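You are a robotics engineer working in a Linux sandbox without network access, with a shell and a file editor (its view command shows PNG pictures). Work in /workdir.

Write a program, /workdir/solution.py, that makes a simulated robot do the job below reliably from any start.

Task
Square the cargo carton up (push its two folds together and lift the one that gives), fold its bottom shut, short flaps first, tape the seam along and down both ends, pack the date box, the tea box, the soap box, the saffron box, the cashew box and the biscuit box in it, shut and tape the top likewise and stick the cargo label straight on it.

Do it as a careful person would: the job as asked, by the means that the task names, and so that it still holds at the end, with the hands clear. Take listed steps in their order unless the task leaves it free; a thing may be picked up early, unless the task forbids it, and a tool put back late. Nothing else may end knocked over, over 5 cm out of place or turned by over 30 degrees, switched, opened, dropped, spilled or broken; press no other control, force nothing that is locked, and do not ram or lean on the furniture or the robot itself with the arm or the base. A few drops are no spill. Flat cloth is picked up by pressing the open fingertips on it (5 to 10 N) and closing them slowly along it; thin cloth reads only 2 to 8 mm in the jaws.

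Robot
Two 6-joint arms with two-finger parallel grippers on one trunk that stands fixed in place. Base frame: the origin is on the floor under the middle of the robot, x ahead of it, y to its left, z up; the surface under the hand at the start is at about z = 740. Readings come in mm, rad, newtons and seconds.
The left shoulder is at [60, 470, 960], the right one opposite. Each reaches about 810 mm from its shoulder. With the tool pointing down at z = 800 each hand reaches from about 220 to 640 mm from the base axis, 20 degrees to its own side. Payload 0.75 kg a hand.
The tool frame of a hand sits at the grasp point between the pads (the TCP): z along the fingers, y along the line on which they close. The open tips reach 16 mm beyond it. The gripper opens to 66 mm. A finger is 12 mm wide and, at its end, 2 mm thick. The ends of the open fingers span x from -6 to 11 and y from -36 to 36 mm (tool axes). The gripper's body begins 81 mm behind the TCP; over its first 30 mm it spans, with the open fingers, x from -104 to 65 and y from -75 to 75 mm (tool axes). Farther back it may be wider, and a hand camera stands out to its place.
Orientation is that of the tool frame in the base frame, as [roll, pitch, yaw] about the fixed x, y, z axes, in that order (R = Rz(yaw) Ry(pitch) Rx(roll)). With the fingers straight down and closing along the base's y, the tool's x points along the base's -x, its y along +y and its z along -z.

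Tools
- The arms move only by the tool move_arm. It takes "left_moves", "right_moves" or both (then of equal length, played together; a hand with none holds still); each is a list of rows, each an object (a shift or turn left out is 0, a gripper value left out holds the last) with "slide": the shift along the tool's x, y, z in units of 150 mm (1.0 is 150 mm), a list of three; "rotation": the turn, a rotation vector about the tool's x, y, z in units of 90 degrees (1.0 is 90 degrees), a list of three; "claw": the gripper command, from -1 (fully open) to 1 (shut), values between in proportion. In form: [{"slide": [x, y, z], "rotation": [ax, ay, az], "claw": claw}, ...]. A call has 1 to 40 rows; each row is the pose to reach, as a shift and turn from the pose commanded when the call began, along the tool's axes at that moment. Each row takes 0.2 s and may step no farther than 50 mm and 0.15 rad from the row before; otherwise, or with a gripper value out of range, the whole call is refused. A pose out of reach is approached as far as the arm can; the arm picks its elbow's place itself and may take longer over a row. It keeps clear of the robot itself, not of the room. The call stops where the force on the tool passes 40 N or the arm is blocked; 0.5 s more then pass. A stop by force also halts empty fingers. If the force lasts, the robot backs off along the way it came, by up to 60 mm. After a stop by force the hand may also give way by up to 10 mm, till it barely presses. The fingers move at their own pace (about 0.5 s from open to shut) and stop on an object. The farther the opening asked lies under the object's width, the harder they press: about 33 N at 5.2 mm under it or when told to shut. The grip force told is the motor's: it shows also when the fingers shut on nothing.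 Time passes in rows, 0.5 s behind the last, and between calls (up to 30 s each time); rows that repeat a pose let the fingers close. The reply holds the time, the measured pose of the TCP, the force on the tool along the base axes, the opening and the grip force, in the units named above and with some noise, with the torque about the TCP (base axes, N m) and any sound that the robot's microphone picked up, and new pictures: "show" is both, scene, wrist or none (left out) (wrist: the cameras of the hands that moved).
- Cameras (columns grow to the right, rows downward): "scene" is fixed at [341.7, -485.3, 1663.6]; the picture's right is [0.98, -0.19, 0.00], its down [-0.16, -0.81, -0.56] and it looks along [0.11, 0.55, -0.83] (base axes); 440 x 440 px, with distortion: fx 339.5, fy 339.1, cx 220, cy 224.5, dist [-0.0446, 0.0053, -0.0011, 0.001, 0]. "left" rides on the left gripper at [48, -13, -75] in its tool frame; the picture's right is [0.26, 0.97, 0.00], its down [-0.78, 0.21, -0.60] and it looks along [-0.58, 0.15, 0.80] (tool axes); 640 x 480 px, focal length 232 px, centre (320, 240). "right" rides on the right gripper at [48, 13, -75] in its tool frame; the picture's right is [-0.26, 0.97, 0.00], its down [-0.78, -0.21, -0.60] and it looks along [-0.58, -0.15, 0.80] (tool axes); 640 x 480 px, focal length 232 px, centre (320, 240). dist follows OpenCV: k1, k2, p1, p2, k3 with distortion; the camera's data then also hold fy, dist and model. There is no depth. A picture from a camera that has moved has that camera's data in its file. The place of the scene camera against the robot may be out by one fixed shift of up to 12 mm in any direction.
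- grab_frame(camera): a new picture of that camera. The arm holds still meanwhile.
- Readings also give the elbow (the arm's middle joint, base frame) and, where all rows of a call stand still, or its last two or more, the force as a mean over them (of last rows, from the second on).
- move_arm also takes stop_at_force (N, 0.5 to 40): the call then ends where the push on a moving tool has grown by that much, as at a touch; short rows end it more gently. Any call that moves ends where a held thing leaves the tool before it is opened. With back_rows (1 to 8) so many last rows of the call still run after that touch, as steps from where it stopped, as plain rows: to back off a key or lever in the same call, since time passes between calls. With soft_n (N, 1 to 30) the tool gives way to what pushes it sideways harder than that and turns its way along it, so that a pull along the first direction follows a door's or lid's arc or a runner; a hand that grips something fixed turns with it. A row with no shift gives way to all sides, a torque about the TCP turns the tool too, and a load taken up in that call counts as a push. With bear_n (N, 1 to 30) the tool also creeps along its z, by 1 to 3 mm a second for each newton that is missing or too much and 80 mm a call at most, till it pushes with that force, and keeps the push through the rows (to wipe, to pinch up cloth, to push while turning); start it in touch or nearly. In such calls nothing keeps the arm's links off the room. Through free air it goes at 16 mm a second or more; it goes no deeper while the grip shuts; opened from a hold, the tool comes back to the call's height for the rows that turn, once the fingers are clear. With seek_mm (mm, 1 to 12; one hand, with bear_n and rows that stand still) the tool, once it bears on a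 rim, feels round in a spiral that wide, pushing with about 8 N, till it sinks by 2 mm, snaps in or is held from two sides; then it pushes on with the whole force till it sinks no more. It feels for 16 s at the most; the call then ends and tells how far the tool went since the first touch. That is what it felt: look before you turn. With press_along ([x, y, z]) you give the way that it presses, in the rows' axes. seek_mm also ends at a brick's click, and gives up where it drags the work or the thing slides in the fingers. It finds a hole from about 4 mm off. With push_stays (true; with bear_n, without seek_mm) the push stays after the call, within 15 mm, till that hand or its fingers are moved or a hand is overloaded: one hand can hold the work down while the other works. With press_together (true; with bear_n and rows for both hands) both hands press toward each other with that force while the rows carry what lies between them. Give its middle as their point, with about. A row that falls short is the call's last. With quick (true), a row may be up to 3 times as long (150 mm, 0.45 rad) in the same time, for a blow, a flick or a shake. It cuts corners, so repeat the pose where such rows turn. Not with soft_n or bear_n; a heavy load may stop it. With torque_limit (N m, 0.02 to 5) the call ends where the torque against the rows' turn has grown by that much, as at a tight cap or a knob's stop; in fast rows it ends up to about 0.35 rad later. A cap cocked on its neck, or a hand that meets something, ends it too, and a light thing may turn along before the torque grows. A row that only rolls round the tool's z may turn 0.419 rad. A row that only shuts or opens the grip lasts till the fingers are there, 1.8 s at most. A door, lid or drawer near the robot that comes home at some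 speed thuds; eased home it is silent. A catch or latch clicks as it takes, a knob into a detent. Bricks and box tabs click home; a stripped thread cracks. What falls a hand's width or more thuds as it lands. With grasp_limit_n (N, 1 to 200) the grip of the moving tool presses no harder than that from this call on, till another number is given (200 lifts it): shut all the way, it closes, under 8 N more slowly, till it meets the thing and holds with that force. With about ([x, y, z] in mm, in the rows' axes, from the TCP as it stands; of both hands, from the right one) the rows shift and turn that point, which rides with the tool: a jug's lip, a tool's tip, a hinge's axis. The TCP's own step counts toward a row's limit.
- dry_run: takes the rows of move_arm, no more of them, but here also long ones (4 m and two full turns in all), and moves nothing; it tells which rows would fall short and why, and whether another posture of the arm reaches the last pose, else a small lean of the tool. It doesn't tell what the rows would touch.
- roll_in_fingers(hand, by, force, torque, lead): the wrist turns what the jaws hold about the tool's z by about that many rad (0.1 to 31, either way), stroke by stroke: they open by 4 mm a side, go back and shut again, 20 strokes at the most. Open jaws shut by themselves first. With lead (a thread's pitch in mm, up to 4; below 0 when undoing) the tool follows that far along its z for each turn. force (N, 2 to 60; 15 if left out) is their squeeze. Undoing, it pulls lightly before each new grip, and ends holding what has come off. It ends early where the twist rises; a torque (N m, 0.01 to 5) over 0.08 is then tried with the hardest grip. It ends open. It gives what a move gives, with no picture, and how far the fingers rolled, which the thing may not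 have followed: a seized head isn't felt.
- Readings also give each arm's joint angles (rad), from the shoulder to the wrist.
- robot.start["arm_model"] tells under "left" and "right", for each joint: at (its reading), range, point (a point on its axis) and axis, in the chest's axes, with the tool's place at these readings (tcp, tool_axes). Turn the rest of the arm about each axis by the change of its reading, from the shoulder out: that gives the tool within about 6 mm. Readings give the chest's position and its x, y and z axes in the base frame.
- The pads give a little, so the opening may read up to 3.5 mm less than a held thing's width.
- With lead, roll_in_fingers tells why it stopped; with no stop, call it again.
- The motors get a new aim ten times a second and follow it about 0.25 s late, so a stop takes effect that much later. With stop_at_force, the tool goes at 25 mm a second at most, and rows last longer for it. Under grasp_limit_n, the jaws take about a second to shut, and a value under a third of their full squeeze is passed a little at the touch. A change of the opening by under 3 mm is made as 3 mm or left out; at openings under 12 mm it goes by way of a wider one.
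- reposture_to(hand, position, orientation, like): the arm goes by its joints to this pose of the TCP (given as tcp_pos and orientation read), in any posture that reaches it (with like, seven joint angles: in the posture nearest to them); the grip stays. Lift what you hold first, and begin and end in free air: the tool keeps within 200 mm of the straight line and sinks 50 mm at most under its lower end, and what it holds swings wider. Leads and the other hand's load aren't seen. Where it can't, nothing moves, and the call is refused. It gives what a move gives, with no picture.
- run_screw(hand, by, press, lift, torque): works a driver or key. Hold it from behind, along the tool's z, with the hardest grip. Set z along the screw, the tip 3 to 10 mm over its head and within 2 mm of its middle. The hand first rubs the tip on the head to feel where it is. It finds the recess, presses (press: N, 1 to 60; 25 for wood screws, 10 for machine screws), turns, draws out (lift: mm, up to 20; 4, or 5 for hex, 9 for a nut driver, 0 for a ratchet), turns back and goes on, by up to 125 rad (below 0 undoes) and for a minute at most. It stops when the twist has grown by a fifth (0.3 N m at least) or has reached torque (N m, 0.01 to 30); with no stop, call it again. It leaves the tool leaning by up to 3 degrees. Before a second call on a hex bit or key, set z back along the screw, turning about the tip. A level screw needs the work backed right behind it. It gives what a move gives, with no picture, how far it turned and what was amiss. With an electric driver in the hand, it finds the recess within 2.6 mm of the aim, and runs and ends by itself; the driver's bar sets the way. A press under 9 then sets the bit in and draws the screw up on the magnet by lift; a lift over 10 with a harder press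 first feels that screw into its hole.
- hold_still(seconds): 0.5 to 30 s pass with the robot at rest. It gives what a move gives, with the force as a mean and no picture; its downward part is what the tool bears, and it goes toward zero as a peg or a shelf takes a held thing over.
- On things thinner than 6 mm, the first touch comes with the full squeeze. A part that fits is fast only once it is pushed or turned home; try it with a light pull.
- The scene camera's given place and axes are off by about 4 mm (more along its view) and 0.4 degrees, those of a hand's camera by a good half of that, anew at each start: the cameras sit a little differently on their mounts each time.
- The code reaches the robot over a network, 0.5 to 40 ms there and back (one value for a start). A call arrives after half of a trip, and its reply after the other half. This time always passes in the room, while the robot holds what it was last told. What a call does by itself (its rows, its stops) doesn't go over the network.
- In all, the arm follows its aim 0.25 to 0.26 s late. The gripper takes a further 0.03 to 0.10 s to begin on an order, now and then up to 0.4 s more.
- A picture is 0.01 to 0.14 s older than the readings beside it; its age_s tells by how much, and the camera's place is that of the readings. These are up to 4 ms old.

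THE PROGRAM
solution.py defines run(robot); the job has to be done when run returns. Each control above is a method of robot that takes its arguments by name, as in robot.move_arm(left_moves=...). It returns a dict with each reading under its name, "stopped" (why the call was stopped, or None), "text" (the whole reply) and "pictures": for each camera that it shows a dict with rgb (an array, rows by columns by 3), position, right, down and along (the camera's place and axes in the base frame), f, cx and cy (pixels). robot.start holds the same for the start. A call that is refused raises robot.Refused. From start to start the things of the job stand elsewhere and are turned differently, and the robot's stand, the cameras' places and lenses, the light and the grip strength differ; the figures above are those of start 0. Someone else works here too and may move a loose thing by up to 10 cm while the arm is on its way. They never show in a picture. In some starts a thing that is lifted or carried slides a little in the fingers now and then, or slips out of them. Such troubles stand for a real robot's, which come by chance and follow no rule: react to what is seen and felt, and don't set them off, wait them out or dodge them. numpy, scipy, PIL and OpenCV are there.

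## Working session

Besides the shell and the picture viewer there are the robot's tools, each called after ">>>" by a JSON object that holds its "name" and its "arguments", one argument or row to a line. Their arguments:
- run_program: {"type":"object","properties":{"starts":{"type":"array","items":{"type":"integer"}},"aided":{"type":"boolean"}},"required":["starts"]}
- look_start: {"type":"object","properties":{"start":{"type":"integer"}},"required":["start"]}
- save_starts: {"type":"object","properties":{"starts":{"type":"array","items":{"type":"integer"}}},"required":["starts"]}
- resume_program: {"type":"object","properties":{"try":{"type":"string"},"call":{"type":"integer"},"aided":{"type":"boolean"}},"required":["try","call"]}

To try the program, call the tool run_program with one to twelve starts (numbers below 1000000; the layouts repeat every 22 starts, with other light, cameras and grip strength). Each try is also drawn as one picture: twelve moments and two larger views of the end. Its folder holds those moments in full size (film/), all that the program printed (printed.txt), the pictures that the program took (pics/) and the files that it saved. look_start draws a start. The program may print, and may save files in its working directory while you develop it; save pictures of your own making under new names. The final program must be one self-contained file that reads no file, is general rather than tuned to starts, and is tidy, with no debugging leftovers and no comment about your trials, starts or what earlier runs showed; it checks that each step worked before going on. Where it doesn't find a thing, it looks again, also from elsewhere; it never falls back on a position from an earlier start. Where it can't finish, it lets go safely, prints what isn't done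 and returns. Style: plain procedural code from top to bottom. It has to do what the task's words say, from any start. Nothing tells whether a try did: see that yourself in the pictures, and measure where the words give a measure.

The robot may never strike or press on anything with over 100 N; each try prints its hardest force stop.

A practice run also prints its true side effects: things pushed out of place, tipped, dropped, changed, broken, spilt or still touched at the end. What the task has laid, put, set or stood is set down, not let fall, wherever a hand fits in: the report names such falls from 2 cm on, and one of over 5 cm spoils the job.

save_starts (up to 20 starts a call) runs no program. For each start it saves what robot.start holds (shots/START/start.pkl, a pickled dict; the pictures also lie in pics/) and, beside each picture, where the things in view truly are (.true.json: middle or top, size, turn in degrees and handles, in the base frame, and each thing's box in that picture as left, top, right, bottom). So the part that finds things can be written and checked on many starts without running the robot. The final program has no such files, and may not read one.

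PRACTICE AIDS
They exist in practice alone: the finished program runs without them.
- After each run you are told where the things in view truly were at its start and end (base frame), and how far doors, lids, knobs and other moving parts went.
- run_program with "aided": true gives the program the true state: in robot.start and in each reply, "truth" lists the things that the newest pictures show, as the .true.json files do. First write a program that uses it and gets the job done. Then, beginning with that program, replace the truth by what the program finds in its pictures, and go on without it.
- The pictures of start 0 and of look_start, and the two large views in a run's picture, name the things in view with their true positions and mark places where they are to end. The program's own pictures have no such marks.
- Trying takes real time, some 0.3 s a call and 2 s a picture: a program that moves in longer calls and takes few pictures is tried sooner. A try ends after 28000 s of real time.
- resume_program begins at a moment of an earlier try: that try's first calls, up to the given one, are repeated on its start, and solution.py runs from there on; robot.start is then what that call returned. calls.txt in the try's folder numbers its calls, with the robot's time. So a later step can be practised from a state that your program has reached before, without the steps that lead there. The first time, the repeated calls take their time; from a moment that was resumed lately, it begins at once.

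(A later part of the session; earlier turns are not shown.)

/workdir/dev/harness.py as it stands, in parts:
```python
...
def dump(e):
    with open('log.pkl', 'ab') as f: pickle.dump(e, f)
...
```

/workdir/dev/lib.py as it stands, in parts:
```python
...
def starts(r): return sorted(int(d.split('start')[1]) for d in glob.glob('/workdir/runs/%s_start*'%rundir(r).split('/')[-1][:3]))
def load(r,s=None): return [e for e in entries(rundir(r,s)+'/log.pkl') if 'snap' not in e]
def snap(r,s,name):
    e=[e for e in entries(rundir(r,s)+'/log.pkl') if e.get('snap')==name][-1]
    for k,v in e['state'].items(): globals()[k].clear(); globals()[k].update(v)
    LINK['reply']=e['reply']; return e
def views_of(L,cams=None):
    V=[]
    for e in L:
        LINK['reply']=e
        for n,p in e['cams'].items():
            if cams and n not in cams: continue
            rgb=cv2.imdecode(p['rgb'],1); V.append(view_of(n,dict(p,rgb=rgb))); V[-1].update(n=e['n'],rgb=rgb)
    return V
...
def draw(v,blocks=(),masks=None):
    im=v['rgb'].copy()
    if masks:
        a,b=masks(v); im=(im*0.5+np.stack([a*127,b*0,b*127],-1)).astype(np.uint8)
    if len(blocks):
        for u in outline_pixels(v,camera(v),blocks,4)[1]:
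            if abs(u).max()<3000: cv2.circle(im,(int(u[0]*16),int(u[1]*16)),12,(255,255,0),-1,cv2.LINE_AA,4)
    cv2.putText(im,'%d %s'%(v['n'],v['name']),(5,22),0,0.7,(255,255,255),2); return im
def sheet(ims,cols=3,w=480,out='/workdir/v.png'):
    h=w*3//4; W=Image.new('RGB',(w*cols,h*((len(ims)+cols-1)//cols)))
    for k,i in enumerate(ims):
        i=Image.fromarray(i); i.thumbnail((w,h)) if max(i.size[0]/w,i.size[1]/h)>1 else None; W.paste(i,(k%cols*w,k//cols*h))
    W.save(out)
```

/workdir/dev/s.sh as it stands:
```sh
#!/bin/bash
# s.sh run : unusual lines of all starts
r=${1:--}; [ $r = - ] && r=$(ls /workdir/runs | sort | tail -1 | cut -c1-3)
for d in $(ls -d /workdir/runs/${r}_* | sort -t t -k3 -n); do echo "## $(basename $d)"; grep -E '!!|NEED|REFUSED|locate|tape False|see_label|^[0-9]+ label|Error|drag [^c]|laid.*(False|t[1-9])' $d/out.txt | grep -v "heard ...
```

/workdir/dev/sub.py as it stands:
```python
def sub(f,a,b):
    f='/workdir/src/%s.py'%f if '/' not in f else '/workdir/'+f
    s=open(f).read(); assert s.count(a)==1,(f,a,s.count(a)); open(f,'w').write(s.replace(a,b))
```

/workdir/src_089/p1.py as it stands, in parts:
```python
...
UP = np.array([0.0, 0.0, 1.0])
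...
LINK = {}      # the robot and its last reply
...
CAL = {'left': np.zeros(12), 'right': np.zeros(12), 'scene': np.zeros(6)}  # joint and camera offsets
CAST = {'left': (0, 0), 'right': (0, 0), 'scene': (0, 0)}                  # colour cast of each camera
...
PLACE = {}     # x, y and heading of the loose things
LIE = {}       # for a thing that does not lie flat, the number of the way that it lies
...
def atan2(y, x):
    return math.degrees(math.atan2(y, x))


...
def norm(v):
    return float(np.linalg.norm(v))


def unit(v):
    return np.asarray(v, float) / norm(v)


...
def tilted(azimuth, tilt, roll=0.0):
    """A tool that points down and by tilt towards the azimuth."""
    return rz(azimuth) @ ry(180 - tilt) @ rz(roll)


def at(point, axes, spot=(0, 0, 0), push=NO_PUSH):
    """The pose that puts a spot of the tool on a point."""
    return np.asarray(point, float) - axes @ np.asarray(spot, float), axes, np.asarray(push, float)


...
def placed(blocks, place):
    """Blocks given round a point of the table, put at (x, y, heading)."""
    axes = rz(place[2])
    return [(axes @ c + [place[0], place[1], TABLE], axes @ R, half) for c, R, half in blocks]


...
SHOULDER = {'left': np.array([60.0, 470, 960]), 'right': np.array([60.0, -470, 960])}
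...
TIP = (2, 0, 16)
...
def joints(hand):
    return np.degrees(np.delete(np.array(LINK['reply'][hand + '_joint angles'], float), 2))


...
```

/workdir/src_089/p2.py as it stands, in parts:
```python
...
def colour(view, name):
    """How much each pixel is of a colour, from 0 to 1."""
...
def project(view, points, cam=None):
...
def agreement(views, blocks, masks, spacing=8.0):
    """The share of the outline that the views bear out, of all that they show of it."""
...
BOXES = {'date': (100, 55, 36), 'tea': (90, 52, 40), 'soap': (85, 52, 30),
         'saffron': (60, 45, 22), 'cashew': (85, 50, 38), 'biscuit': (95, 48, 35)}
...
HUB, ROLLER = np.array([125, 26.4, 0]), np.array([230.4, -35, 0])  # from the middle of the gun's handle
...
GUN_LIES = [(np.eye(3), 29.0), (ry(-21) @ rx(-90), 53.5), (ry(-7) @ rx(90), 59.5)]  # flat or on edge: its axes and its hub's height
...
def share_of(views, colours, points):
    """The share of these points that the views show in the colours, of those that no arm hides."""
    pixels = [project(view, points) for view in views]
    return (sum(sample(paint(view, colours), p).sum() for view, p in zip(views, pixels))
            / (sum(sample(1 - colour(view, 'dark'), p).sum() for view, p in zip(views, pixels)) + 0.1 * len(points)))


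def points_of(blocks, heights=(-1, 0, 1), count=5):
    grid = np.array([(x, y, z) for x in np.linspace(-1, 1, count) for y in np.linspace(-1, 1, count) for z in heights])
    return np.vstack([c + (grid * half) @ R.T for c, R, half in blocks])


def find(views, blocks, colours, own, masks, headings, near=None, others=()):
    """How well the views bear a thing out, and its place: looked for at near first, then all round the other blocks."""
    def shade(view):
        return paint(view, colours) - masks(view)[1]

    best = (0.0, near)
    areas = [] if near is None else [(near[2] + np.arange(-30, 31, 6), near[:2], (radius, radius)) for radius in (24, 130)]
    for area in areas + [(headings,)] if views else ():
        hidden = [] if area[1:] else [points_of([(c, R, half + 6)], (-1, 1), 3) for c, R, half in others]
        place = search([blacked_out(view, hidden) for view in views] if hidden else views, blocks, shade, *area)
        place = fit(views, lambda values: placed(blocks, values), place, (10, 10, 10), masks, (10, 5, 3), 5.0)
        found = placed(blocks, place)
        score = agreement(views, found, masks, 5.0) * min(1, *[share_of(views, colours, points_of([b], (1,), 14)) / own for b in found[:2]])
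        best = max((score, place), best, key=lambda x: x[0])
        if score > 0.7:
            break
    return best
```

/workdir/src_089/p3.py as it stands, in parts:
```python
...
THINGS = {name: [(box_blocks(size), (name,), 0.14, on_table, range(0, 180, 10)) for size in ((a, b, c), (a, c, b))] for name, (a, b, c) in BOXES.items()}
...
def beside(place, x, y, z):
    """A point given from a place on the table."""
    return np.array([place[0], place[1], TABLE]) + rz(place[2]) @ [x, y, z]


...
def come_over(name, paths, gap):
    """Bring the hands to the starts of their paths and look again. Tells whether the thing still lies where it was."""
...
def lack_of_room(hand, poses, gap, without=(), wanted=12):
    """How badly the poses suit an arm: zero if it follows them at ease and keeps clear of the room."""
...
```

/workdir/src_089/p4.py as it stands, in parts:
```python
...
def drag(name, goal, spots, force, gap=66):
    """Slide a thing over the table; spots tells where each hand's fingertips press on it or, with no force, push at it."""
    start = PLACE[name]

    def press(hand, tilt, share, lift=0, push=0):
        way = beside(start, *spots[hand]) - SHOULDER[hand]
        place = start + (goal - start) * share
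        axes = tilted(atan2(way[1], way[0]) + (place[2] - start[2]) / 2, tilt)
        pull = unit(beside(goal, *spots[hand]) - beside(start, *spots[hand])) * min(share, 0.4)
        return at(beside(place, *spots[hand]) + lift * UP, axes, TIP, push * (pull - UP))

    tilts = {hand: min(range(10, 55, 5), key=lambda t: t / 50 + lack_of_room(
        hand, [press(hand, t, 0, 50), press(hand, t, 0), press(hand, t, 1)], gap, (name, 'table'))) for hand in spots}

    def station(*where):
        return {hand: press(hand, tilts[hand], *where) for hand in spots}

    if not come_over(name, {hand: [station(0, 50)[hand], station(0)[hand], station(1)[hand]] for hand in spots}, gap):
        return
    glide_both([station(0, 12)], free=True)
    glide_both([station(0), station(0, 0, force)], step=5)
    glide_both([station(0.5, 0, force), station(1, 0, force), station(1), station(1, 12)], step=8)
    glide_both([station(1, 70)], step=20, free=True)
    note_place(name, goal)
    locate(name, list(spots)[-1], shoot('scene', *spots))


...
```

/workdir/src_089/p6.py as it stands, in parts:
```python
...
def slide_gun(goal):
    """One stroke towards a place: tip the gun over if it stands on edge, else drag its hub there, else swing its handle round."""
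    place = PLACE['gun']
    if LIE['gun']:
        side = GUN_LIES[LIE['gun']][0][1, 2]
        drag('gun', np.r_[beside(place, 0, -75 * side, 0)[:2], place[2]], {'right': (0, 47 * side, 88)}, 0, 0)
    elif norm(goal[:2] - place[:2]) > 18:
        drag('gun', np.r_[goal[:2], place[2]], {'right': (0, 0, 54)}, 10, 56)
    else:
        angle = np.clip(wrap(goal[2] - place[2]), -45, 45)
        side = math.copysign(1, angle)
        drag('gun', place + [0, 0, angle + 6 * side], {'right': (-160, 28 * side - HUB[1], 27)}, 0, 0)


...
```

```bash
cd /workdir; dev/s.sh 089 175 | grep -v "laid\|see_label\| label \["; cat runs/089_start55/out.txt | cut -c1-200; tail -22 runs/089_start53/out.txt | cut -c1-200
```

```text
## 089_start28
190 locate gun [ 522.4 -329.1   80.1] off 4 err [1.4 6.5 0.1] calls 2
314 locate biscuit [562.3 512.8 137.4] off 9 err [-5.1  8.1  0.4] calls 0
320 !! lay_box/lay_box/travel:481 stopped in row 1 (left hand): LEFT 
324 locate biscuit [543.7 513.4 126.8] off 17 err [-2.7  3.7  1.8] calls 2
327 locate biscuit [541.9 519.1 124.8] off 6 err [-4.5  9.4 -0.2] calls 0
## 089_start32
128 drag gun [ 583.6 -356.8   99.6] [ 563.6 -356.8   99.6]
137 locate gun [ 577.1 -358.6   93.8] off 15 err [-4.6  2.3 -0.2] calls 0
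316 locate biscuit [528.4 426.3 168.2] off 71 err [-0.9  1.2  0.2] calls 0
325 !! lay_box/lay_box/travel:481 stopped in row 13 (left hand): LEFT heard: thud
329 locate biscuit [411.3 220.8  86.9] off 81 err [-1.  -0.3 -0.1] calls 2
343 locate biscuit [411.3 221.9  87. ] off 1 err [-1.   0.8 -0. ] calls 11
500 drag gun [ 523.4 -358.2  100.7] [ 583.2 -357.2  100.7]
## 089_start33
120 !! shut_flaps/trap_short_flaps:1338 stopped in row 13 (left hand): LEFT 
147 locate gun [ 614.9 -338.2   67.7] off 1 err [ 0.4  1.6 -0.3] calls 2
228 !! pack/take_box:1708 stopped in row 6 (left hand): LEFT 
## 089_start38
51 locate gun [ 553.8 -343.6   70.8] off inf err [5.2 5.7 0.8] calls 0
191 locate gun [ 547.5 -349.2   71.6] off 7 err [3.6 4.  0.6] calls 0
323 locate biscuit [755.4 382.5  67.7] off 48 err [-3.1 -0.4  0.7] calls 0
323 drag biscuit [755.4 382.5  67.7] [635.4 402.5  67.7]
453 locate gun [ 548.9 -349.7   70.6] off 6 err [3.7 4.7 0.6] calls 0
## 089_start41
51 locate gun [ 644.  -403.2   81.4] off inf err [14.7  6.8  1.4] calls 0
120 !! shut_flaps/trap_short_flaps:1338 stopped in row 13 (left hand): LEFT 
141 drag gun [ 644.  -403.2   81.4] [ 624.  -403.2   81.4]
144 locate gun [ 638.  -403.9   81.8] off 6 err [9.7 6.2 1.8] calls 0
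150 locate gun [ 618.4 -401.8   81.9] off 6 err [9.2 6.2 0.9] calls 0
150 drag gun [ 618.4 -401.8   81.9] [ 578.4 -381.8   81.9]
153 locate gun [ 617.5 -401.7   82.3] off 1 err [9.2 6.4 1.3] calls 0
159 locate gun [ 600.3 -393.6   64.5] off 30 err [10.6  4.7  0.5] calls 0
162 locate gun [ 601.  -394.8   64.6] off 1 err [11.6  3.4  0.6] calls 0
207 locate gun [ 578.  -405.5   83.2] off 2 err [9.7 3.8 1.2] calls 0
313 locate cashew [687.8 267.4  10.1] off 6 err [-6.9  1.9  1.1] calls 0
404 locate gun [ 577.7 -406.    83.6] off 1 err [10.2  3.3  1.6] calls 0
409 !! tape_seam/take_gun:1462 stopped in row 10 (right hand): LEFT 
417 locate gun [ 600.9 -443.8   90.4] off 45 err [10.4  5.9  1.4] calls 2
417 drag gun [ 600.9 -443.8   90.4] [ 580.9 -443.8   90.4]
420 locate gun [ 601.1 -442.8   90. ] off 1 err [9.8 6.8 1. ] calls 0
426 locate gun [ 595.3 -445.5   84.4] off 16 err [10.6  6.   0.4] calls 0
426 drag gun [ 595.3 -445.5   84.4] [ 555.3 -425.5   84.4]
429 locate gun [ 594.4 -446.3   84.9] off 1 err [10.8  5.4  0.9] calls 0
435 locate gun [ 574.8 -437.2   64.8] off 30 err [11.7  5.   0.8] calls 0
438 locate gun [ 575.4 -438.8   64.9] off 2 err [12.5  3.4  0.9] calls 0
483 locate gun [ 580.9 -406.3   82.1] off 4 err [10.   3.8  1.1] calls 0
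522 drag gun [ 580.9 -406.3   82.1] [ 638.  -403.9   82.1]
525 locate gun [ 581.3 -404.6   82.3] off 2 err [11.   5.5  1.3] calls 0
531 locate gun [ 635.6 -403.8   85.3] off 4 err [7.9 6.  1.3] calls 0
## 089_start44
141 drag gun [ 716.6 -355.4   92. ] [ 656.6 -355.4   92. ]
150 drag gun [ 655.9 -357.2   91.5] [ 615.9 -317.2   91.5]
159 drag gun [ 618.3 -316.8   89.3] [ 618.3 -316.8   68.3]
291 locate soap [691.6 153.4  94.4] off 29 err [-3.4  3.9  0.4] calls 0
291 drag soap [691.6 153.4  94.4] [591.6 173.4  94.4]
296 locate soap [692.  151.8  94.5] off 2 err [-3.   2.4  0.5] calls 2
300 !! take_box/drag/drag:1087 None left hand OOR: row 6 (row 6: the arm can't take that pose from this posture; short by 4.0 mm and 0.017 rad)
303 locate soap [690.2 150.4  94.2] off 101 err [-4.8  1.   0.2] calls 0
303 drag soap [690.2 150.4  94.2] [590.2 170.4  94.2]
308 locate soap [692.2 152.3  94.4] off 3 err [-2.8  2.9  0.4] calls 2
312 !! take_box/drag/drag:1087 None left hand OOR: row 7 (row 7: the arm can't take that pose from this posture; short by 7.0 mm and 0.017 rad)
317 locate soap [692.3 151.8  94.4] off 104 err [-2.7  2.4  0.4] calls 2
317 drag soap [692.3 151.8  94.4] [592.3 171.8  94.4]
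322 locate soap [692.1 151.6  94.5] off 0 err [-2.9  2.2  0.5] calls 2
331 locate soap [593.4 172.9  95. ] off 2 err [-1.6  2.4  1. ] calls 2
507 locate gun [ 553.8 -340.4   93. ] off 3 err [-6.3  3.7  0. ] calls 0
546 drag gun [ 553.8 -340.4   93. ] [ 713.5 -357.8   93. ]
## 089_start45
256 locate tea [327.7 572.8 104.4] off 66 err [-2.7  3.7  0.4] calls 0
335 locate biscuit [713.2 365.5  37.2] off 8 err [-8.2 -0.6  0.2] calls 0
## 089_start47
446 !! label_carton/take_label:1810 None right hand OOR: row 5 (row 5: the arm would meet the robot's body; short by 6.0 mm and 0.0 rad)
## 089_start49
51 locate gun [ 713.5 -308.4   82.2] off inf err [6.1 8.7 0.2] calls 0
52 locate tea [382.9 496.5 119.1] off inf err [-7.7  2.   0.1] calls 0
52 locate saffron [517.8 490.   96.4] off inf err [-7.8  3.5  1.4] calls 0
52 locate cashew [630.2 340.2  21.8] off inf err [-4.4  5.7  0.8] calls 0
52 locate biscuit [658.1 467.   52.5] off inf err [-7.6  6.5  0.5] calls 0
140 drag gun [ 713.5 -308.4   82.2] [ 653.5 -308.4   82.2]
143 locate gun [ 711.1 -312.3   83.5] off 5 err [6.6 5.1 1.5] calls 0
149 locate gun [ 650.7 -307.2   83.8] off 3 err [5.9 6.2 1.8] calls 0
149 drag gun [ 650.7 -307.2   83.8] [ 630.7 -307.2   83.8]
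152 locate gun [ 652.1 -308.    83.1] off 2 err [5.6 5.2 1.1] calls 0
158 locate gun [ 633.9 -306.8   82.7] off 3 err [5.7 6.4 0.7] calls 0
158 drag gun [ 633.9 -306.8   82.7] [ 593.9 -306.8   82.7]
161 locate gun [ 633.9 -306.7   83. ] off 0 err [6.1 6.5 1. ] calls 0
167 locate gun [ 594.3 -305.5   83.1] off 1 err [6.7 5.7 0.1] calls 0
170 locate gun [ 593.9 -307.5   83.7] off 2 err [7.8 3.9 0.7] calls 0
214 locate gun [ 593.1 -315.1   84. ] off 3 err [7.6 4.4 1. ] calls 0
263 locate tea [384.  496.6 120. ] off 1 err [-6.7  2.1  1. ] calls 0
301 locate saffron [517.3 489.3  96.3] off 1 err [-8.3  2.8  1.3] calls 0
320 locate cashew [629.2 341.1  22.1] off 1 err [-5.4  6.6  1.1] calls 0
339 locate biscuit [657.8 466.5  53.2] off 1 err [-7.9  6.   1.2] calls 0
371 !! shut_flaps/fold_short_flaps/travel:481 None left hand OOR: row 16 (row 16: the arm can't take that pose from this posture; short by 12.0 mm and 0.07 rad)
412 locate gun [ 592.4 -315.7   84.4] off 1 err [7.9 3.8 1.4] calls 0
457 locate gun [ 584.3 -315.5   84.4] off 8 err [7.8 4.1 1.4] calls 0
496 drag gun [ 584.3 -315.5   84.4] [ 711.1 -312.3   84.4]
501 locate gun [ 583.4 -314.4   84.2] off 1 err [6.4 5.1 1.2] calls 2
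508 locate gun [ 705.7 -314.4   85.1] off 6 err [6.7 5.3 1.1] calls 0
## 089_start53
51 locate gun [ 630.6 -330.1   80.3] off inf err [8.1 4.2 0.3] calls 0
167 !! tape_seam/lay_tape/travel:481 stopped in row 13 (right hand): LEFT 
167 NEED tape_seam/lay_tape/need:1971 the tape gun slipped
174 locate gun [ 609.2 -387.2  119.3] off inf err [23.9 12.6  0.3] calls 0
182 tape False [0.0, 0.0, 0.0, 0.0, 0.0, 0.0, 0.0, 0.0, 0.0, 0.0, 0.0, 0.0, 0.0, 0.0]
182 drag gun [ 609.2 -387.2  119.3] [ 674.7 -350.6  119.3]
187 locate gun [ 609.1 -382.6  119.4] off 5 err [24.1 17.5  0.4] calls 2
194 locate gun [ 661.  -362.2  104.6] off 23 err [26.7 11.5 -0.4] calls 0
194 drag gun [ 661.  -362.2  104.6] [ 733.6 -343.2  104.6]
197 locate gun [ 660.3 -360.7  104.9] off 2 err [26.4 13.2 -0.1] calls 0
205 locate gun [ 685.4 -357.7   98.1] off 51 err [27.8  8.2  0.1] calls 2
205 drag gun [ 685.4 -357.7   98.1] [ 759.7 -347.2   98.1]
210 locate gun [ 685.9 -357.4   98.2] off 1 err [28.4  8.6  0.2] calls 2
217 locate gun [ 817.  -348.1   73.5] off inf err [ 2.4  6.6 -0.5] calls 0
217 drag gun [ 817.  -348.1   73.5] [ 737.  -328.1   73.5]
217 NEED come_over/travel/need:1971 a pose is out of the right arm's reach
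## 089_start54
70 locate tea [300.1 529.4  17.2] off inf err [-0.   2.7 -0.8] calls 18
148 drag gun [ 583.6 -357.3   99.6] [ 563.6 -357.3   99.6]
157 locate gun [ 577.4 -357.6   94.2] off 15 err [-4.2  2.  -0.8] calls 0
254 locate tea [308.9 477.2  15.4] off 53 err [-2.2  3.5 -0.6] calls 0
297 locate saffron [485.8 323.2  18.6] off 1 err [-0.4  1.5 -1.4] calls 2
493 drag gun [ 527.3 -360.4   99. ] [ 585.6 -357.9   99. ]
## 089_start55
51 locate gun [ 616.6 -335.3   68.1] off inf err [6.2 3.9 0.1] calls 0
84 NEED locate/locate/need:1971 the carton is nowhere to be seen
0 == survey 0 s
38 gauge [ 4.9 -1.1  0. ]
51 locate gun [ 616.6 -335.3   68.1] off inf err [6.2 3.9 0.1] calls 0
52 == square 104 s
52 drag carton [306.1 113.1   0.5] [480.  90.   0.]
84 NEED locate/locate/need:1971 the carton is nowhere to be seen
90 == end 174 s, cpu 33
140 see fold_second_long_flap [402.8 -43.3 876.8] 145 skew 1 [90 -2 90 38] moved 5 err [ 3.  -3.   0.8] 0.5 true wall [87.7] tilt 90 lb97 bb35 rb97
149 see fold_first_long_flap [403.1 -44.2 876.8] 146 skew 1 [90 91 90 22] moved 1 err [5.1 2.5 0.8] 0.1 true wall [87.7] tilt 90 lb90 bb18 fb90 rb90 ft6
156 see shut_flaps [404.  -46.4 876.8] 146 skew 2 [88 57 88 54] moved 2 err [ 2.5 -0.2  0.8] 0.3 true wall [87.8] tilt 90 lb89 bb53 fb53 rb89
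156 == tape1 319 s
165 gun [-0.4 -7.2 -1.5 -2.2  1.9  8.1] score 0.74 gap 22 [ 6.4 -6.7  1. ]
167 !! tape_seam/lay_tape/travel:481 stopped in row 13 (right hand): the held thing left the tool; the commanded pose is now the measured one 
167 NEED tape_seam/lay_tape/need:1971 the tape gun slipped
174 locate gun [ 609.2 -387.2  119.3] off inf err [23.9 12.6  0.3] calls 0
181 see tape_holds [402.5 -45.9 876.8] 147 skew 4 [88 54 88 55] moved 2 err [-1.1  1.8  0.8] 0.6 true wall [87.8] tilt 90 lb89 bb53 fb53 rb89
182 tape False [0.0, 0.0, 0.0, 0.0, 0.0, 0.0, 0.0, 0.0, 0.0, 0.0, 0.0, 0.0, 0.0, 0.0]
182 drag gun [ 609.2 -387.2  119.3] [ 674.7 -350.6  119.3]
187 locate gun [ 609.1 -382.6  119.4] off 5 err [24.1 17.5  0.4] calls 2
194 locate gun [ 661.  -362.2  104.6] off 23 err [26.7 11.5 -0.4] calls 0
194 drag gun [ 661.  -362.2  104.6] [ 733.6 -343.2  104.6]
197 locate gun [ 660.3 -360.7  104.9] off 2 err [26.4 13.2 -0.1] calls 0
205 locate gun [ 685.4 -357.7   98.1] off 51 err [27.8  8.2  0.1] calls 2
205 drag gun [ 685.4 -357.7   98.1] [ 759.7 -347.2   98.1]
210 locate gun [ 685.9 -357.4   98.2] off 1 err [28.4  8.6  0.2] calls 2
217 locate gun [ 817.  -348.1   73.5] off inf err [ 2.4  6.6 -0.5] calls 0
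217 drag gun [ 817.  -348.1   73.5] [ 737.  -328.1   73.5]
217 NEED come_over/travel/need:1971 a pose is out of the right arm's reach
223 == end 502 s, cpu 120
```

```bash
cd /workdir; for b in date tea soap saffron cashew biscuit; do grep -h "laid $b" runs/089_*/out.txt | cut -d' ' -f3- | sed 's/True//; s/  */ /g' | tr '\n' ';' | sed "s/$b//g"; echo " <$b"; done; grep -h " label \[" runs/089_*/out.txt
```

```text
 [40 6 3 5] [ 52. 37. -80.] y-1 t0; [27 20 10 17] [ 56. 37. -80.] y-0 t0; [34 8 4 8] [ 56. 38. -80.] y1 t0; [36 8 3 6] [ 55. 39. -80.] y-1 t0; [36 9 4 8] [ 55. 40. -80.] y-0 t0; [31 6 6 5] [ 51. 34. -80.] y-2 t0; [31 0 0 0] [ 56. 35. -80.] y1 t0; [27 7 3 7] [ 55. 40. -80.] y0 t0; [32 0 3 2] [ 56. 39. -80.] y-2 t0; [39 11 13 12] [ 53. 38. -80.] y-0 t0; <date
 [ 0 35 0 0] [ 49. -43. -78.] y0 t0; [ 0 33 0 0] [ 52. -42. -78.] y1 t0; [ 0 37 0 0] [ 53. -41. -78.] y1 t0; [ 0 34 0 0] [ 56. -40. -78.] y-1 t0; [ 0 42 0 0] [ 55. -37. -78.] y0 t0; [ 0 33 0 0] [ 49. -45. -78.] y-0 t0; [ 0 41 0 0] [ 51. -42. -78.] y-0 t0; [ 0 43 0 0] [ 56. -42. -78.] y0 t0; [ 0 35 0 0] [ 49. -40. -78.] y-2 t0; [ 0 33 0 0] [ 50. -39. -78.] y1 t0; <tea
 [ 1 0 17 0] [-49. 35. -83.] y-1 t0; [ 0 0 25 0] [-47. 34. -83.] y-0 t0; [ 1 0 26 0] [-46. 36. -83.] y-0 t0; [ 0 0 23 0] [-50. 42. -83.] y-2 t0; [ 1 0 31 0] [-51. 43. -83.] y-1 t0; [ 1 0 33 0] [-53. 32. -83.] y-3 t0; [ 0 0 15 0] [-58. 35. -83.] y3 t0; [ 2 0 27 0] [-46. 36. -83.] y0 t0; [ 2 0 21 0] [-46. 40. -83.] y-0 t0; [ 0 0 30 0] [-47. 36. -83.] y0 t0; <soap
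 [ 0 0 13 29] [-49. -39. -87.] y1 t0; [ 1 0 12 37] [-51. -39. -87.] y-0 t0; [ 0 0 4 34] [-41. -38. -87.] y1 t0; [ 1 0 4 31] [-53. -41. -87.] y-0 t0; [ 0 0 9 33] [-50. -33. -87.] y0 t0; [ 0 0 3 36] [-56. -41. -87.] y-2 t0; [ 0 0 4 29] [-51. -38. -87.] y0 t0; [ 0 0 12 30] [-48. -39. -87.] y2 t0; [ 0 0 7 32] [-54. -35. -87.] y-1 t0; [ 0 0 8 33] [-50. -38. -87.] y1 t0; <saffron
 [ 0 0 22 0] [-49. 47. -49.] y-1 t0; [ 0 0 29 0] [-54. 45. -49.] y-0 t0; [ 0 0 19 0] [-43. 45. -49.] y-0 t0; [ 0 0 15 0] [-52. 46. -49.] y-1 t0; [ 0 0 25 0] [-55. 47. -49.] y1 t0; [ 0 0 13 0] [-52. 41. -49.] y-1 t0; [ 0 0 13 0] [-57. 45. -49.] y-1 t0; [ 0 0 26 0] [-47. 44. -49.] y1 t0; [ 0 0 11 0] [-50. 48. -49.] y-1 t0; [ 0 0 17 0] [-48. 45. -49.] y1 t0; <cashew
 False [0 0 0 0] [ 511. -103. -88.] y39 t0; [ 0 0 0 35] [-57. -46. -58.] y1 t0; False [0 0 0 0] [214. -1. -88.] y-0 t0; [ 0 0 0 41] [-49. -45. -58.] y3 t0; [ 0 1 0 33] [-52. -42. -58.] y1 t0; [ 0 4 0 37] [-51. -41. -58.] y-0 t0; [ 0 1 0 32] [-54. -45. -58.] y-2 t0; [ 0 5 0 30] [-45. -46. -58.] y-0 t0; [ 0 0 0 40] [-59. -50. -58.] y3 t0; [ 0 4 0 37] [-51. -45. -58.] y1 t0; [ 0 0 0 34] [-56. -40. -58.] y1 t0; [ 0 2 0 36] [-51. -43. -58.] y2 t0; <biscuit
465 see_label [ 4.4  1.7 -0.3] 0.95 cargo label [378.0, -83.0, 902.0] y57 t52 (0 ago)
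486 label [ 2. 42.  0.] y-0.1 0 [844.0, 845.0] 0.95
478 see_label [-1.5 -0.4 -0. ] 0.94 cargo label [389.0, -77.0, 904.0] y57 t51 (0 ago)
500 label [-1. 42.  0.] y0.9 0 [844.0, 845.0] 0.93
464 see_label [-0.3 -1.8 -0.6] 0.95 cargo label [378.0, -77.0, 904.0] y58 t51 (0 ago)
485 label [ 6. 42.  0.] y0.5 0 [844.0, 845.0] 0.95
473 see_label [ 2.3  2.2 -0.5] 0.95 cargo label [364.0, -77.0, 905.0] y59 t51 (0 ago)
494 label [ 0. 41.  0.] y-0.3 0 [844.0, 845.0] 0.95
51 locate label [ 382.  -329.    -4.2] off inf err [ 7.3 -2.5  0.8] calls 0
501 see_label [-0.5 -2.6 -0.1] 0.95 cargo label [380.0, -86.0, 905.0] y56 t51 (0 ago)
522 label [ 4. 39.  0.] y-0.1 0 [844.0, 845.0] 0.95
525 see_label [ 2.2 -1.8 -0.3] 0.95 cargo label [378.0, -81.0, 904.0] y58 t51 (0 ago)
546 label [-1. 41.  0.] y0.5 0 [844.0, 845.0] 0.94
471 see_label [-2.5 -0.9 -0.3] 0.94 cargo label [391.0, -80.0, 904.0] y58 t52 (0 ago)
492 label [ 2. 42.  0.] y0.4 0 [844.0, 845.0] 0.94
452 see_label [-0.5 -2.1  0.1] 0.95 cargo label [383.0, -81.0, 901.0] y57 t51 (0 ago)
473 label [ 4. 41.  0.] y1.4 0 [844.0, 845.0] 0.95
475 see_label [-1.1 -1.9  0.1] 0.95 cargo label [371.0, -86.0, 903.0] y58 t51 (0 ago)
496 label [ 2. 44.  0.] y0.2 0 [844.0, 845.0] 0.95
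472 see_label [ 0.1 -1.6  0.2] 0.95 cargo label [385.0, -81.0, 901.0] y58 t51 (0 ago)
493 label [-1. 42.  0.] y0.6 0 [844.0, 845.0] 0.95
```

```bash
cd /workdir; cat dev/v.py; cat > /tmp/a.py <<'EOF'
exec(open('/workdir/dev/lib.py').read())
L=load('089',53); 
for e in L:
    if 183<=e['n']<=217:
        t={t['name']:t for t in e.get('truth',[])}.get('red tape gun')
        print(e['n'],e['call'][:4],e['tag'].split('/')[-1],list(e['cams']),np.round(e['right_tcp_pos']),np.round(e['right_wrist_force']), t and (t['centre'],t['yaw'],t['tilt']))
EOF
python3 /tmp/a.py
```

```text
# v.py run start n0 n1 : per-call table
import sys; exec(open('/workdir/dev/lib.py').read())
r,s=sys.argv[1],sys.argv[2]; L=load(r,s); n0,n1=int(sys.argv[3]),int(sys.argv[4]); old={}
f=lambda v:'(%s)'%' '.join('%.0f'%x for x in v)
for e in L:
    if not n0<=e['n']<=n1: continue
    CAL.update(e['cal']); LINK['reply']=e; o=[]
    for h in e['moved']:
        o.append('%s%s F%s g%.0f'%(h[0].upper(),f(pose_of(h)[0]-NEXT[h][0]) if (NEXT:=next((x['aim'] for x in L if x['n']==e['n']),None)) and NEXT.get(h) else '',f(e[h+'_wrist_force']),e[h+'_finger_gap']))
    for t in e.get('truth',[]):
        n=t['name']; k=None
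        if n=='cargo carton': k,v='C','%s y%.0f t%.0f'%(f(t['centre']),t['yaw'],t['tilt'])
        elif n.endswith('wall'): k,v='w','%.0f'%(t['now'] if 'back' not in n else 180-t['now'])
        elif n.endswith('flap'): k,v=''.join(w[0] for w in n.split()[2:4]),'%.0f'%t['now']
        elif len(sys.argv)>5 and any(x in n for x in sys.argv[5].split(',')): k,v=n[:9],'%s y%.0f t%.0f'%(f(t.get('centre',t.get('top'))),t['yaw'],t.get('tilt',0))
        if k and old.get(k,'0')!=v.replace('-0','0'): o.append(k+'='+v); old[k]=v.replace('-0','0')
    if o: print(e['n'],e['tag'].split('/')[-1],*o)
183 move travel:481 [] [ 560. -414.  894.] [1. 0. 2.] ([620.0, -418.0, 789.0], 119.0, 90)
184 grab come_over:972 ['scene'] [ 560. -414.  894.] [1. 0. 2.] ([620.0, -418.0, 789.0], 119.0, 90)
185 grab come_over:972 ['right'] [ 560. -414.  894.] [1. 0. 2.] ([620.0, -418.0, 789.0], 119.0, 90)
186 move travel:481 [] [ 566. -451.  972.] [-0. -1. -1.] ([620.0, -418.0, 789.0], 119.0, 90)
187 grab look:605 ['right'] [ 566. -451.  972.] [-0. -1. -1.] ([620.0, -418.0, 789.0], 119.0, 90)
188 move travel:481 [] [ 558. -416.  896.] [ 1. -0.  2.] ([620.0, -418.0, 789.0], 119.0, 90)
189 move drag:1085 [] [ 558. -415.  858.] [ 1. -0.  1.] ([620.0, -418.0, 789.0], 119.0, 90)
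190 move drag:1086 [] [ 558. -414.  846.] [0. 0. 1.] ([620.0, -418.0, 789.0], 119.0, 90)
191 move drag:1087 [] [ 626. -379.  858.] [-0. -1. -2.] ([664.0, -401.0, 789.0], 105.0, 90)
192 move drag:1088 [] [ 624. -378.  916.] [-0. -0. -2.] ([664.0, -401.0, 789.0], 105.0, 90)
193 grab drag:1090 ['scene'] [ 624. -378.  916.] [-0. -0. -2.] ([664.0, -401.0, 789.0], 105.0, 90)
194 grab drag:1090 ['right'] [ 624. -378.  916.] [-0. -0. -2.] ([664.0, -401.0, 789.0], 105.0, 90)
195 move travel:481 [] [ 606. -379.  896.] [ 6.  1. -0.] ([664.0, -401.0, 789.0], 105.0, 90)
196 grab come_over:972 ['scene'] [ 606. -379.  896.] [ 6.  1. -0.] ([664.0, -401.0, 789.0], 105.0, 90)
197 grab come_over:972 ['right'] [ 606. -379.  896.] [ 6.  1. -0.] ([664.0, -401.0, 789.0], 105.0, 90)
198 move drag:1085 [] [ 606. -378.  858.] [ 1. -1.  1.] ([664.0, -401.0, 789.0], 105.0, 90)
199 move drag:1086 [] [ 606. -379.  846.] [0. 0. 1.] ([664.0, -401.0, 789.0], 105.0, 90)
200 move drag:1087 [] [ 680. -364.  860.] [-0. -0. -1.] ([702.0, -396.0, 793.0], 91.0, 75)
201 move drag:1088 [] [ 682. -364.  918.] [-1.  0. -3.] ([684.0, -398.0, 789.0], 98.0, 90)
202 grab drag:1090 ['scene'] [ 682. -364.  918.] [-1.  0. -3.] ([684.0, -398.0, 789.0], 98.0, 90)
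203 grab drag:1090 ['right'] [ 682. -364.  918.] [-1.  0. -3.] ([684.0, -398.0, 789.0], 98.0, 90)
204 move travel:481 [] [ 630. -439.  991.] [7. 0. 2.] ([684.0, -398.0, 789.0], 98.0, 90)
205 grab look:605 ['right'] [ 630. -439.  991.] [7. 0. 2.] ([684.0, -398.0, 789.0], 98.0, 90)
206 move travel:481 [] [ 626. -366.  894.] [0. 0. 1.] ([684.0, -398.0, 789.0], 98.0, 90)
207 grab come_over:972 ['scene'] [ 626. -366.  894.] [0. 0. 1.] ([684.0, -398.0, 789.0], 98.0, 90)
208 grab come_over:972 ['right'] [ 626. -366.  894.] [0. 0. 1.] ([684.0, -398.0, 789.0], 98.0, 90)
209 move travel:481 [] [ 627. -453.  975.] [-1.  0. -2.] ([684.0, -398.0, 789.0], 98.0, 90)
210 grab look:605 ['right'] [ 627. -453.  975.] [-1.  0. -2.] ([684.0, -398.0, 789.0], 98.0, 90)
211 move travel:481 [] [ 629. -371.  894.] [1. 0. 1.] ([684.0, -398.0, 789.0], 98.0, 90)
212 move drag:1085 [] [ 626. -372.  858.] [ 1. -1.  1.] ([684.0, -398.0, 789.0], 98.0, 90)
213 move drag:1086 [] [ 626. -372.  844.] [-0.  0.  2.] ([684.0, -398.0, 789.0], 98.0, 90)
214 move drag:1087 [] [ 700. -360.  858.] [-0.  0. -2.] ([811.0, -391.0, 769.0], 74.0, 0)
215 move drag:1088 [] [ 700. -361.  915.] [-0.  1. -1.] ([811.0, -391.0, 769.0], 74.0, 0)
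216 grab drag:1090 ['scene'] [ 700. -361.  915.] [-0.  1. -1.] ([811.0, -391.0, 769.0], 74.0, 0)
217 grab drag:1090 ['right'] [ 700. -361.  915.] [-0.  1. -1.] ([811.0, -391.0, 769.0], 74.0, 0)
```

```bash
cd /workdir; cat > /tmp/a.py <<'EOF'
exec(open('/workdir/dev/lib.py').read())
L=load('089',44); 
for e in L:
    if 297<=e['n']<=301 or 323<=e['n']<=327:
        t={t['name']:t for t in e.get('truth',[])}.get('soap box'); LINK['reply']=e
        print(e['n'],e['call'][:4],e['tag'].split('/')[-1],np.round(e['left_tcp_pos']),np.round(e['left_wrist_force']),joints('left').round(), t and (t['centre'],t['yaw'],t['tilt']), e['clock'])
L=load('089',55); snap('089',55,'square'); V=views_of([e for e in L if 52<e['n']<85]); T=THINGS['carton'][0]
for v in V:
    b=placed(T[0],PLACE['carton']); print(v['n'],v['name'],'%.2f'%agreement([v],b,T[3],5.0),['%.2f'%share_of([v],T[1],points_of([x],(1,),14)) for x in b[:2]],end='; ')
sheet([draw(v,placed(T[0],PLACE['carton']),T[3]) for v in V[:4]],4,420)
EOF
python3 /tmp/a.py
```

```text
297 move travel:481 [682. 172. 830.] [-1.  0.  2.] [25. 52. 65.  4. 14. -1.] ([687.0, 152.0, 755.0], 94.0, 0) 612.7
298 move drag:1085 [684. 172. 795.] [-4.  2.  2.] [25. 56. 64.  4. 11. -2.] ([687.0, 152.0, 755.0], 94.0, 0) 614.0
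299 move drag:1086 [685. 173. 785.] [2. 0. 8.] [25. 57. 64.  3.  9. -0.] ([687.0, 152.0, 755.0], 94.0, 0) 615.8
300 move drag:1087 [640. 184. 769.] [ 3. -1. -3.] [ 27.  52.  79. -27.   3.  31.] ([687.0, 152.0, 755.0], 94.0, 0) 617.5
301 move drag:1088 [581. 195. 855.] [ 2. -1. -2.] [  29.   32.   99. -100.    4.  105.] ([687.0, 152.0, 755.0], 94.0, 0) 619.3
323 move travel:481 [684. 164. 836.] [-4.  2.  1.] [25. 60. 42.  4. 44. -1.] ([687.0, 152.0, 755.0], 94.0, 0) 661.4
324 move drag:1085 [683. 165. 792.] [-5.  3.  1.] [25. 64. 42.  3. 41. -1.] ([687.0, 152.0, 755.0], 94.0, 0) 663.2
325 move drag:1086 [685. 164. 787.] [ 1. -0.  6.] [25. 64. 42.  4. 39. -1.] ([687.0, 152.0, 755.0], 94.0, 0) 665.0
326 move drag:1087 [588. 186. 805.] [ 4. -3. -1.] [29. 41. 85. -2. 19.  7.] ([587.0, 173.0, 755.0], 94.0, 0) 669.3
327 move drag:1088 [584. 186. 858.] [-0. -0. -2.] [29. 35. 84. -1. 26.  6.] ([587.0, 173.0, 755.0], 94.0, 0) 670.5
55 scene 0.98 ['0.86', '0.00']; 56 left 0.77 ['0.87', '0.00']; 57 right 0.87 ['0.65', '0.00']; 59 right 0.82 ['0.84', '0.01']; 61 right 0.73 ['0.00', '0.00']; 63 right 0.36 ['0.00', '0.00']; 65 right 0.00 ['0.00', '0.00']; 66 scene 0.99 ['0.86', '0.00']; 68 right 0.82 ['0.84', '0.16']; 70 right 0.70 ['0.81', '0.00']; 72 right 0.29 ['0.00', '0.00']; 74 right 0.00 ['0.00', '0.00']; 75 scene 0.99 ['0.87', '0.00']; 77 right 0.79 ['0.84', '0.07']; 79 right 0.69 ['0.00', '0.00']; 81 right 0.00 ['0.00', '0.00']; 83 right 0.00 ['0.00', '0.00']; 84 scene 0.99 ['0.87', '0.00']; 
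```

View /workdir/v.png

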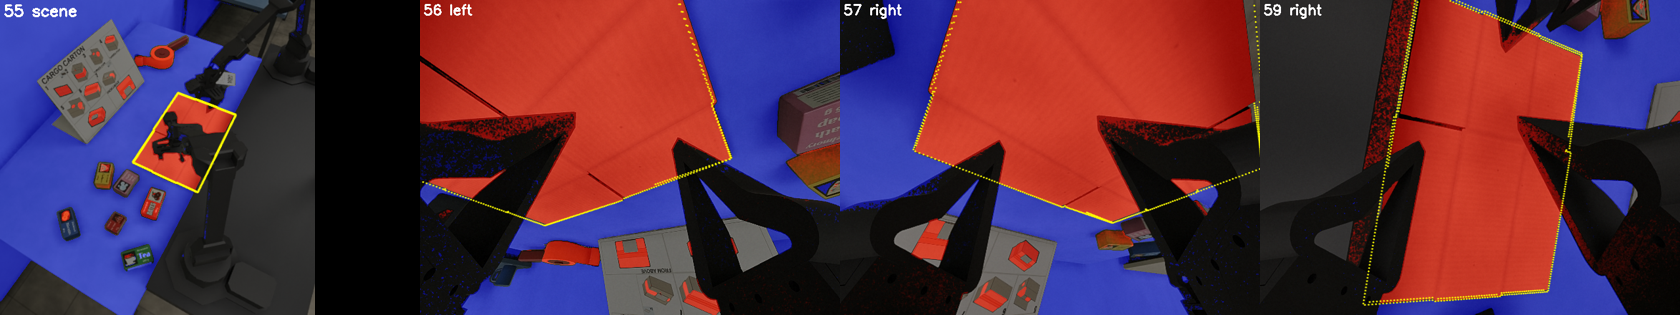

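```bash
cd /workdir; cat > /tmp/e4.py <<'EOF'
exec(open('/workdir/dev/sub.py').read())
sub('p2', "for b in found[:2]])", "for b in found[:4:3]])")
s=open('/workdir/src/p4.py').read()
a=s.index('    def press(hand, tilt'); b=s.index("    if not come_over(name, {hand: [station(0, 50)")
s=s[:a]+'''    def press(hand, slant, share, lift=0, push=0):
        way = beside(start, *spots[hand]) - SHOULDER[hand]
        place = start + (goal - start) * share
        axes = tilted(atan2(way[1], way[0]) + (place[2] - start[2]) / 2 + slant[1], slant[0])
        pull = unit(beside(goal, *spots[hand]) - beside(start, *spots[hand])) * min(share, 0.4)
        return at(beside(place, *spots[hand]) + lift * UP, axes, TIP, push * (pull - UP))

    def cost(hand, slant):
        poses = [press(hand, slant, 0, 50)] + [press(hand, slant, share) for share in (0, 0.25, 0.5, 0.75, 1)]
        return slant[0] / 50 + abs(slant[1]) / 10 + lack_of_room(hand, poses, gap, (name, 'table'))

    slants = {hand: min([(tilt, swing) for tilt in range(10, 71, 5) for swing in (0, -20, 20)], key=lambda s: cost(hand, s)) for hand in spots}

    def station(*where):
        return {hand: press(hand, slants[hand], *where) for hand in spots}

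'''+s[b:]
open('/workdir/src/p4.py','w').write(s)
sub('p6', """        side = GUN_LIES[LIE['gun']][0][1, 2]
        drag('gun', np.r_[beside(place, 0, -75 * side, 0)[:2], place[2]], {'right': (0, 47 * side, 88)}, 0, 0)
""", """        axes, height = GUN_LIES[LIE['gun']]
        drag('gun', np.r_[beside(place, 0, -70 * axes[1, 2], 0)[:2], place[2]], {'right': (0, 0, height + 52)}, 7, 24)
""")
EOF
python3 /tmp/e4.py; cat > /tmp/a.py <<'EOF'
exec(open('/workdir/dev/lib.py').read())
ims=[]
for s,name,n0,n1,st in ((54,'tea',39,70,'square'),(32,'biscuit',330,343,'slide')):
    L=load('089',s); e=[e for e in L if e['n']==n1+1][0]; snap('089',s,st); pl=e['place'][name]; V=views_of([e for e in L if n0<=e['n']<=n1]); T=THINGS[name][0]; b=placed(T[0],pl)
    R=[]
    for v in V:
        u=project(v,b[0][0][None])[0]
        if not (0<u[0]<v['rgb'].shape[1] and 0<u[1]<v['rgb'].shape[0]): continue
        R.append(v); print(v['n'],v['name'][0],'%.2f'%agreement([v],b,T[3],5.0),'%.2f'%share_of([v],T[1],points_of(b,(1,),14)),end='; ')
    print()
    ims+=[draw(v,b,lambda v:(colour(v,name),colour(v,'table'))) for v in (R[:3] if s==54 else R[1:4])]
sheet(ims,3,480)
EOF
python3 /tmp/a.py
```

```text
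40 l 0.72 0.42; 42 l 0.46 0.12; 51 s 0.73 0.34; 56 l 0.75 0.43; 58 l 0.48 0.13; 61 s 0.73 0.34; 67 l 0.73 0.38; 70 s 0.71 0.34; 
331 s 0.00 0.00; 332 l 0.52 0.47; 334 l 0.46 0.45; 336 l 0.54 0.18; 338 l 0.69 0.52; 341 s 0.00 0.00; 343 l 0.87 0.46; 
```

View /workdir/v.png

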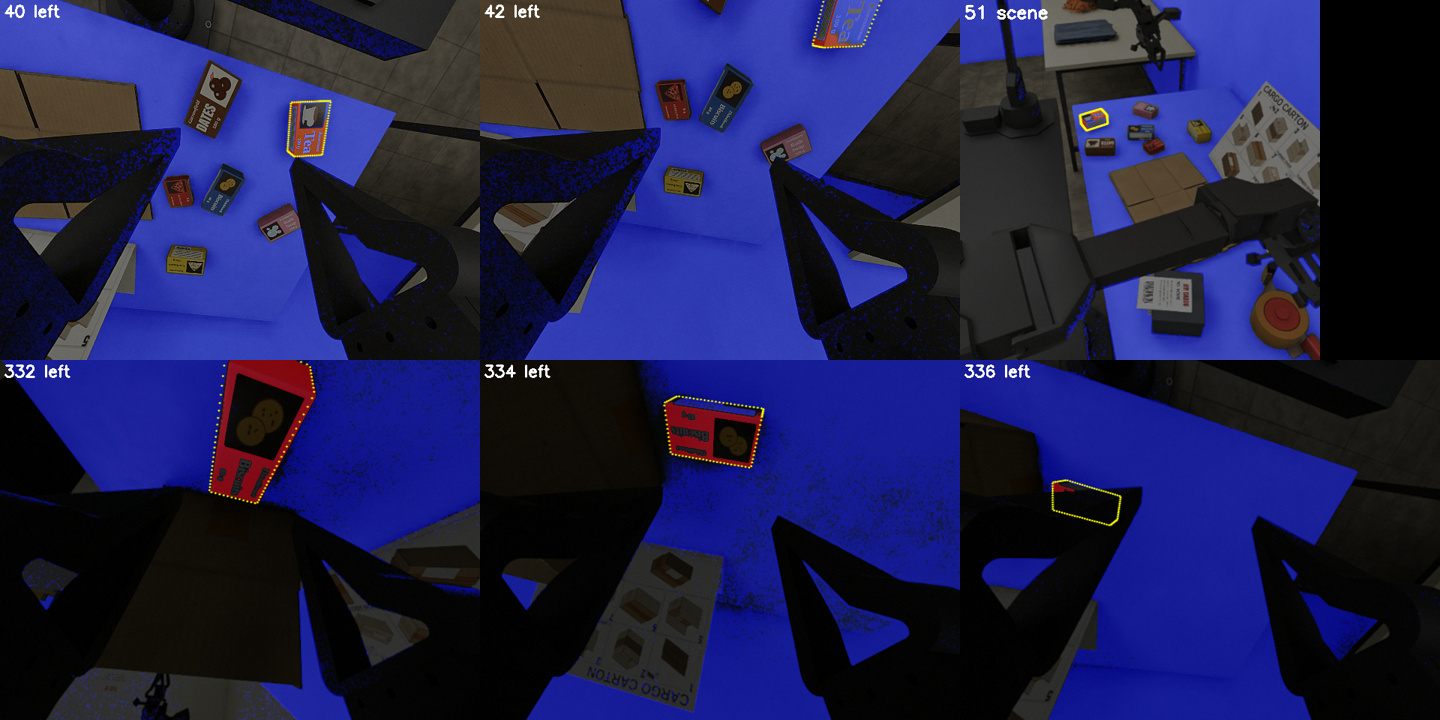

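```bash
cd /workdir; cat > dev/t17.py <<'EOF'
# cache of views for each locate: python3 dev/t17.py runs...
import sys; exec(open('/workdir/dev/lib.py').read())
for r in sys.argv[1:]:
  for s in starts(r):
    L=load(r,s); G=[e for e in L if e['call']=='grab_frame']; C=[]
    slim=lambda e:{k:v for k,v in e.items() if k in('n','cams','left_joint angles','right_joint angles')}
    sv=[e for e in G if e['stage']=='survey' and ('sweep' in e['tag'] or 'survey' in e['tag'].split('/')[-1])][:7]
    sq=[e for e in L if e['stage']=='square']
    if not sq: continue
    cal=sq[0]['cal']
    def hub(n,p): return np.r_[beside(p,*HUB)[:2],p[2]] if n=='gun' and r<'089' else p
    C.append(('survey',[slim(e) for e in sv],{n:hub(n,p) for n,p in sq[0]['place'].items() if n in THINGS}))
    for i,e in enumerate(G):
        if 'come_over' in e['tag'].split('/')[-1] and 'scene' in e['cams'] and 'drag' not in e['tag']:
            nx=[x for x in L if x['n']==G[i+1]['n']+1]
            if not nx or 'look' in nx[0]['tag'] or 'travel' in nx[0]['tag']:
                nx=[x for x in L if x['n']>G[i+1]['n'] and x['tag'].split('/')[-1].startswith(('take_','drag'))][:1]
            if not nx: continue
            h='left' if 'left' in G[i+1]['cams'] else 'right'; pl=nx[0]['place']; tcp=np.array(e[h+'_tcp_pos'])
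            n='gun' if 'gun' in e['tag'] else 'label' if 'label' in e['tag'] else min(BOXES,key=lambda b:norm(pl[b][:2]-tcp[:2]))
            C.append(('over',[slim(e),slim(G[i+1])],{n:hub(n,pl[n])}))
    pickle.dump((cal,C),open('/workdir/dev/cache/%s_%d.pkl'%(r,s),'wb'))
EOF
mkdir -p dev/cache; python3 dev/t17.py 088 089 085; cat > dev/t18.py <<'EOF'
# margins of the finds
import sys,collections; exec(open('/workdir/dev/lib.py').read())
for a in sys.argv[1:]: exec(a)
S=collections.defaultdict(list); B=collections.defaultdict(list)
for f in sorted(glob.glob('/workdir/dev/cache/*.pkl')):
    cal,C=pickle.load(open(f,'rb')); CAL.update(cal); tag=f.split('/')[-1][1:-4]
    for k in CAST: CAST[k]=(0,0)
    for kind,E,P in C:
        V=views_of(E)
        for v in V:
            m=colour(v,'table')>0.5
            if m.sum()>3000: B[v['name']=='scene'].append((np.percentile(v['rgb'].max(2)[m],75),tag))
        for n,p in P.items():
            b,col,own,masks,_=THINGS[n][0]; b=placed(b,p)
            S[kind,n].append((agreement(V,b,masks,5.0)*min(1,*[share_of(V,col,points_of([x],(1,),14))/own for x in b[:4:3]]),tag))
for k,v in sorted(S.items()): v.sort(); print(*k,len(v),'med %.2f'%v[len(v)//2][0],*['%.2f(%s)'%x for x in v[:4]])
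for k,v in B.items(): v.sort(); print(k,v[0],[round(v[int(len(v)*f)][0]) for f in(.01,.05,.5,.95,.999)])
EOF
python3 dev/t18.py
```

```text
over biscuit 31 med 0.88 0.24(89_32) 0.71(88_38) 0.73(89_33) 0.75(88_19)
over cashew 21 med 0.84 0.63(88_19) 0.63(88_12) 0.67(89_41) 0.73(89_33)
over date 24 med 0.95 0.71(88_22) 0.75(88_39) 0.76(88_12) 0.77(88_35)
over gun 46 med 0.78 0.33(88_12) 0.44(88_12) 0.44(89_33) 0.60(88_35)
over label 18 med 0.87 0.82(88_12) 0.82(88_22) 0.83(88_27) 0.84(88_29)
over saffron 21 med 0.93 0.52(88_32) 0.57(89_54) 0.63(89_32) 0.71(88_39)
over soap 23 med 0.91 0.46(88_19) 0.53(89_44) 0.60(89_44) 0.70(89_41)
over tea 24 med 0.83 0.67(88_39) 0.67(89_41) 0.71(88_22) 0.74(89_49)
survey biscuit 31 med 0.96 0.80(88_35) 0.82(85_1) 0.82(85_9) 0.89(89_33)
survey carton 31 med 0.90 0.81(85_14) 0.81(89_55) 0.82(88_12) 0.83(88_19)
survey cashew 31 med 0.94 0.77(88_35) 0.82(85_9) 0.83(85_14) 0.85(89_41)
survey date 31 med 0.94 0.81(88_28) 0.84(89_28) 0.84(85_14) 0.86(88_35)
survey gun 31 med 0.90 0.70(88_19) 0.76(88_12) 0.76(88_37) 0.79(88_35)
survey label 31 med 0.87 0.46(85_3) 0.70(88_12) 0.80(88_35) 0.83(85_4)
survey leaflet 31 med 0.68 0.54(85_5) 0.55(88_12) 0.59(88_22) 0.59(85_3)
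survey saffron 31 med 0.96 0.87(85_9) 0.89(88_29) 0.91(88_35) 0.93(88_32)
survey soap 31 med 0.95 0.67(88_35) 0.73(88_37) 0.81(88_12) 0.85(89_44)
survey tea 31 med 0.79 0.61(88_33) 0.66(85_5) 0.67(89_55) 0.68(88_32)
False (np.float64(49.0), '89_32') [53, 63, 150, 176, 199]
True (np.float64(116.0), '89_53') [118, 119, 143, 165, 173]
```

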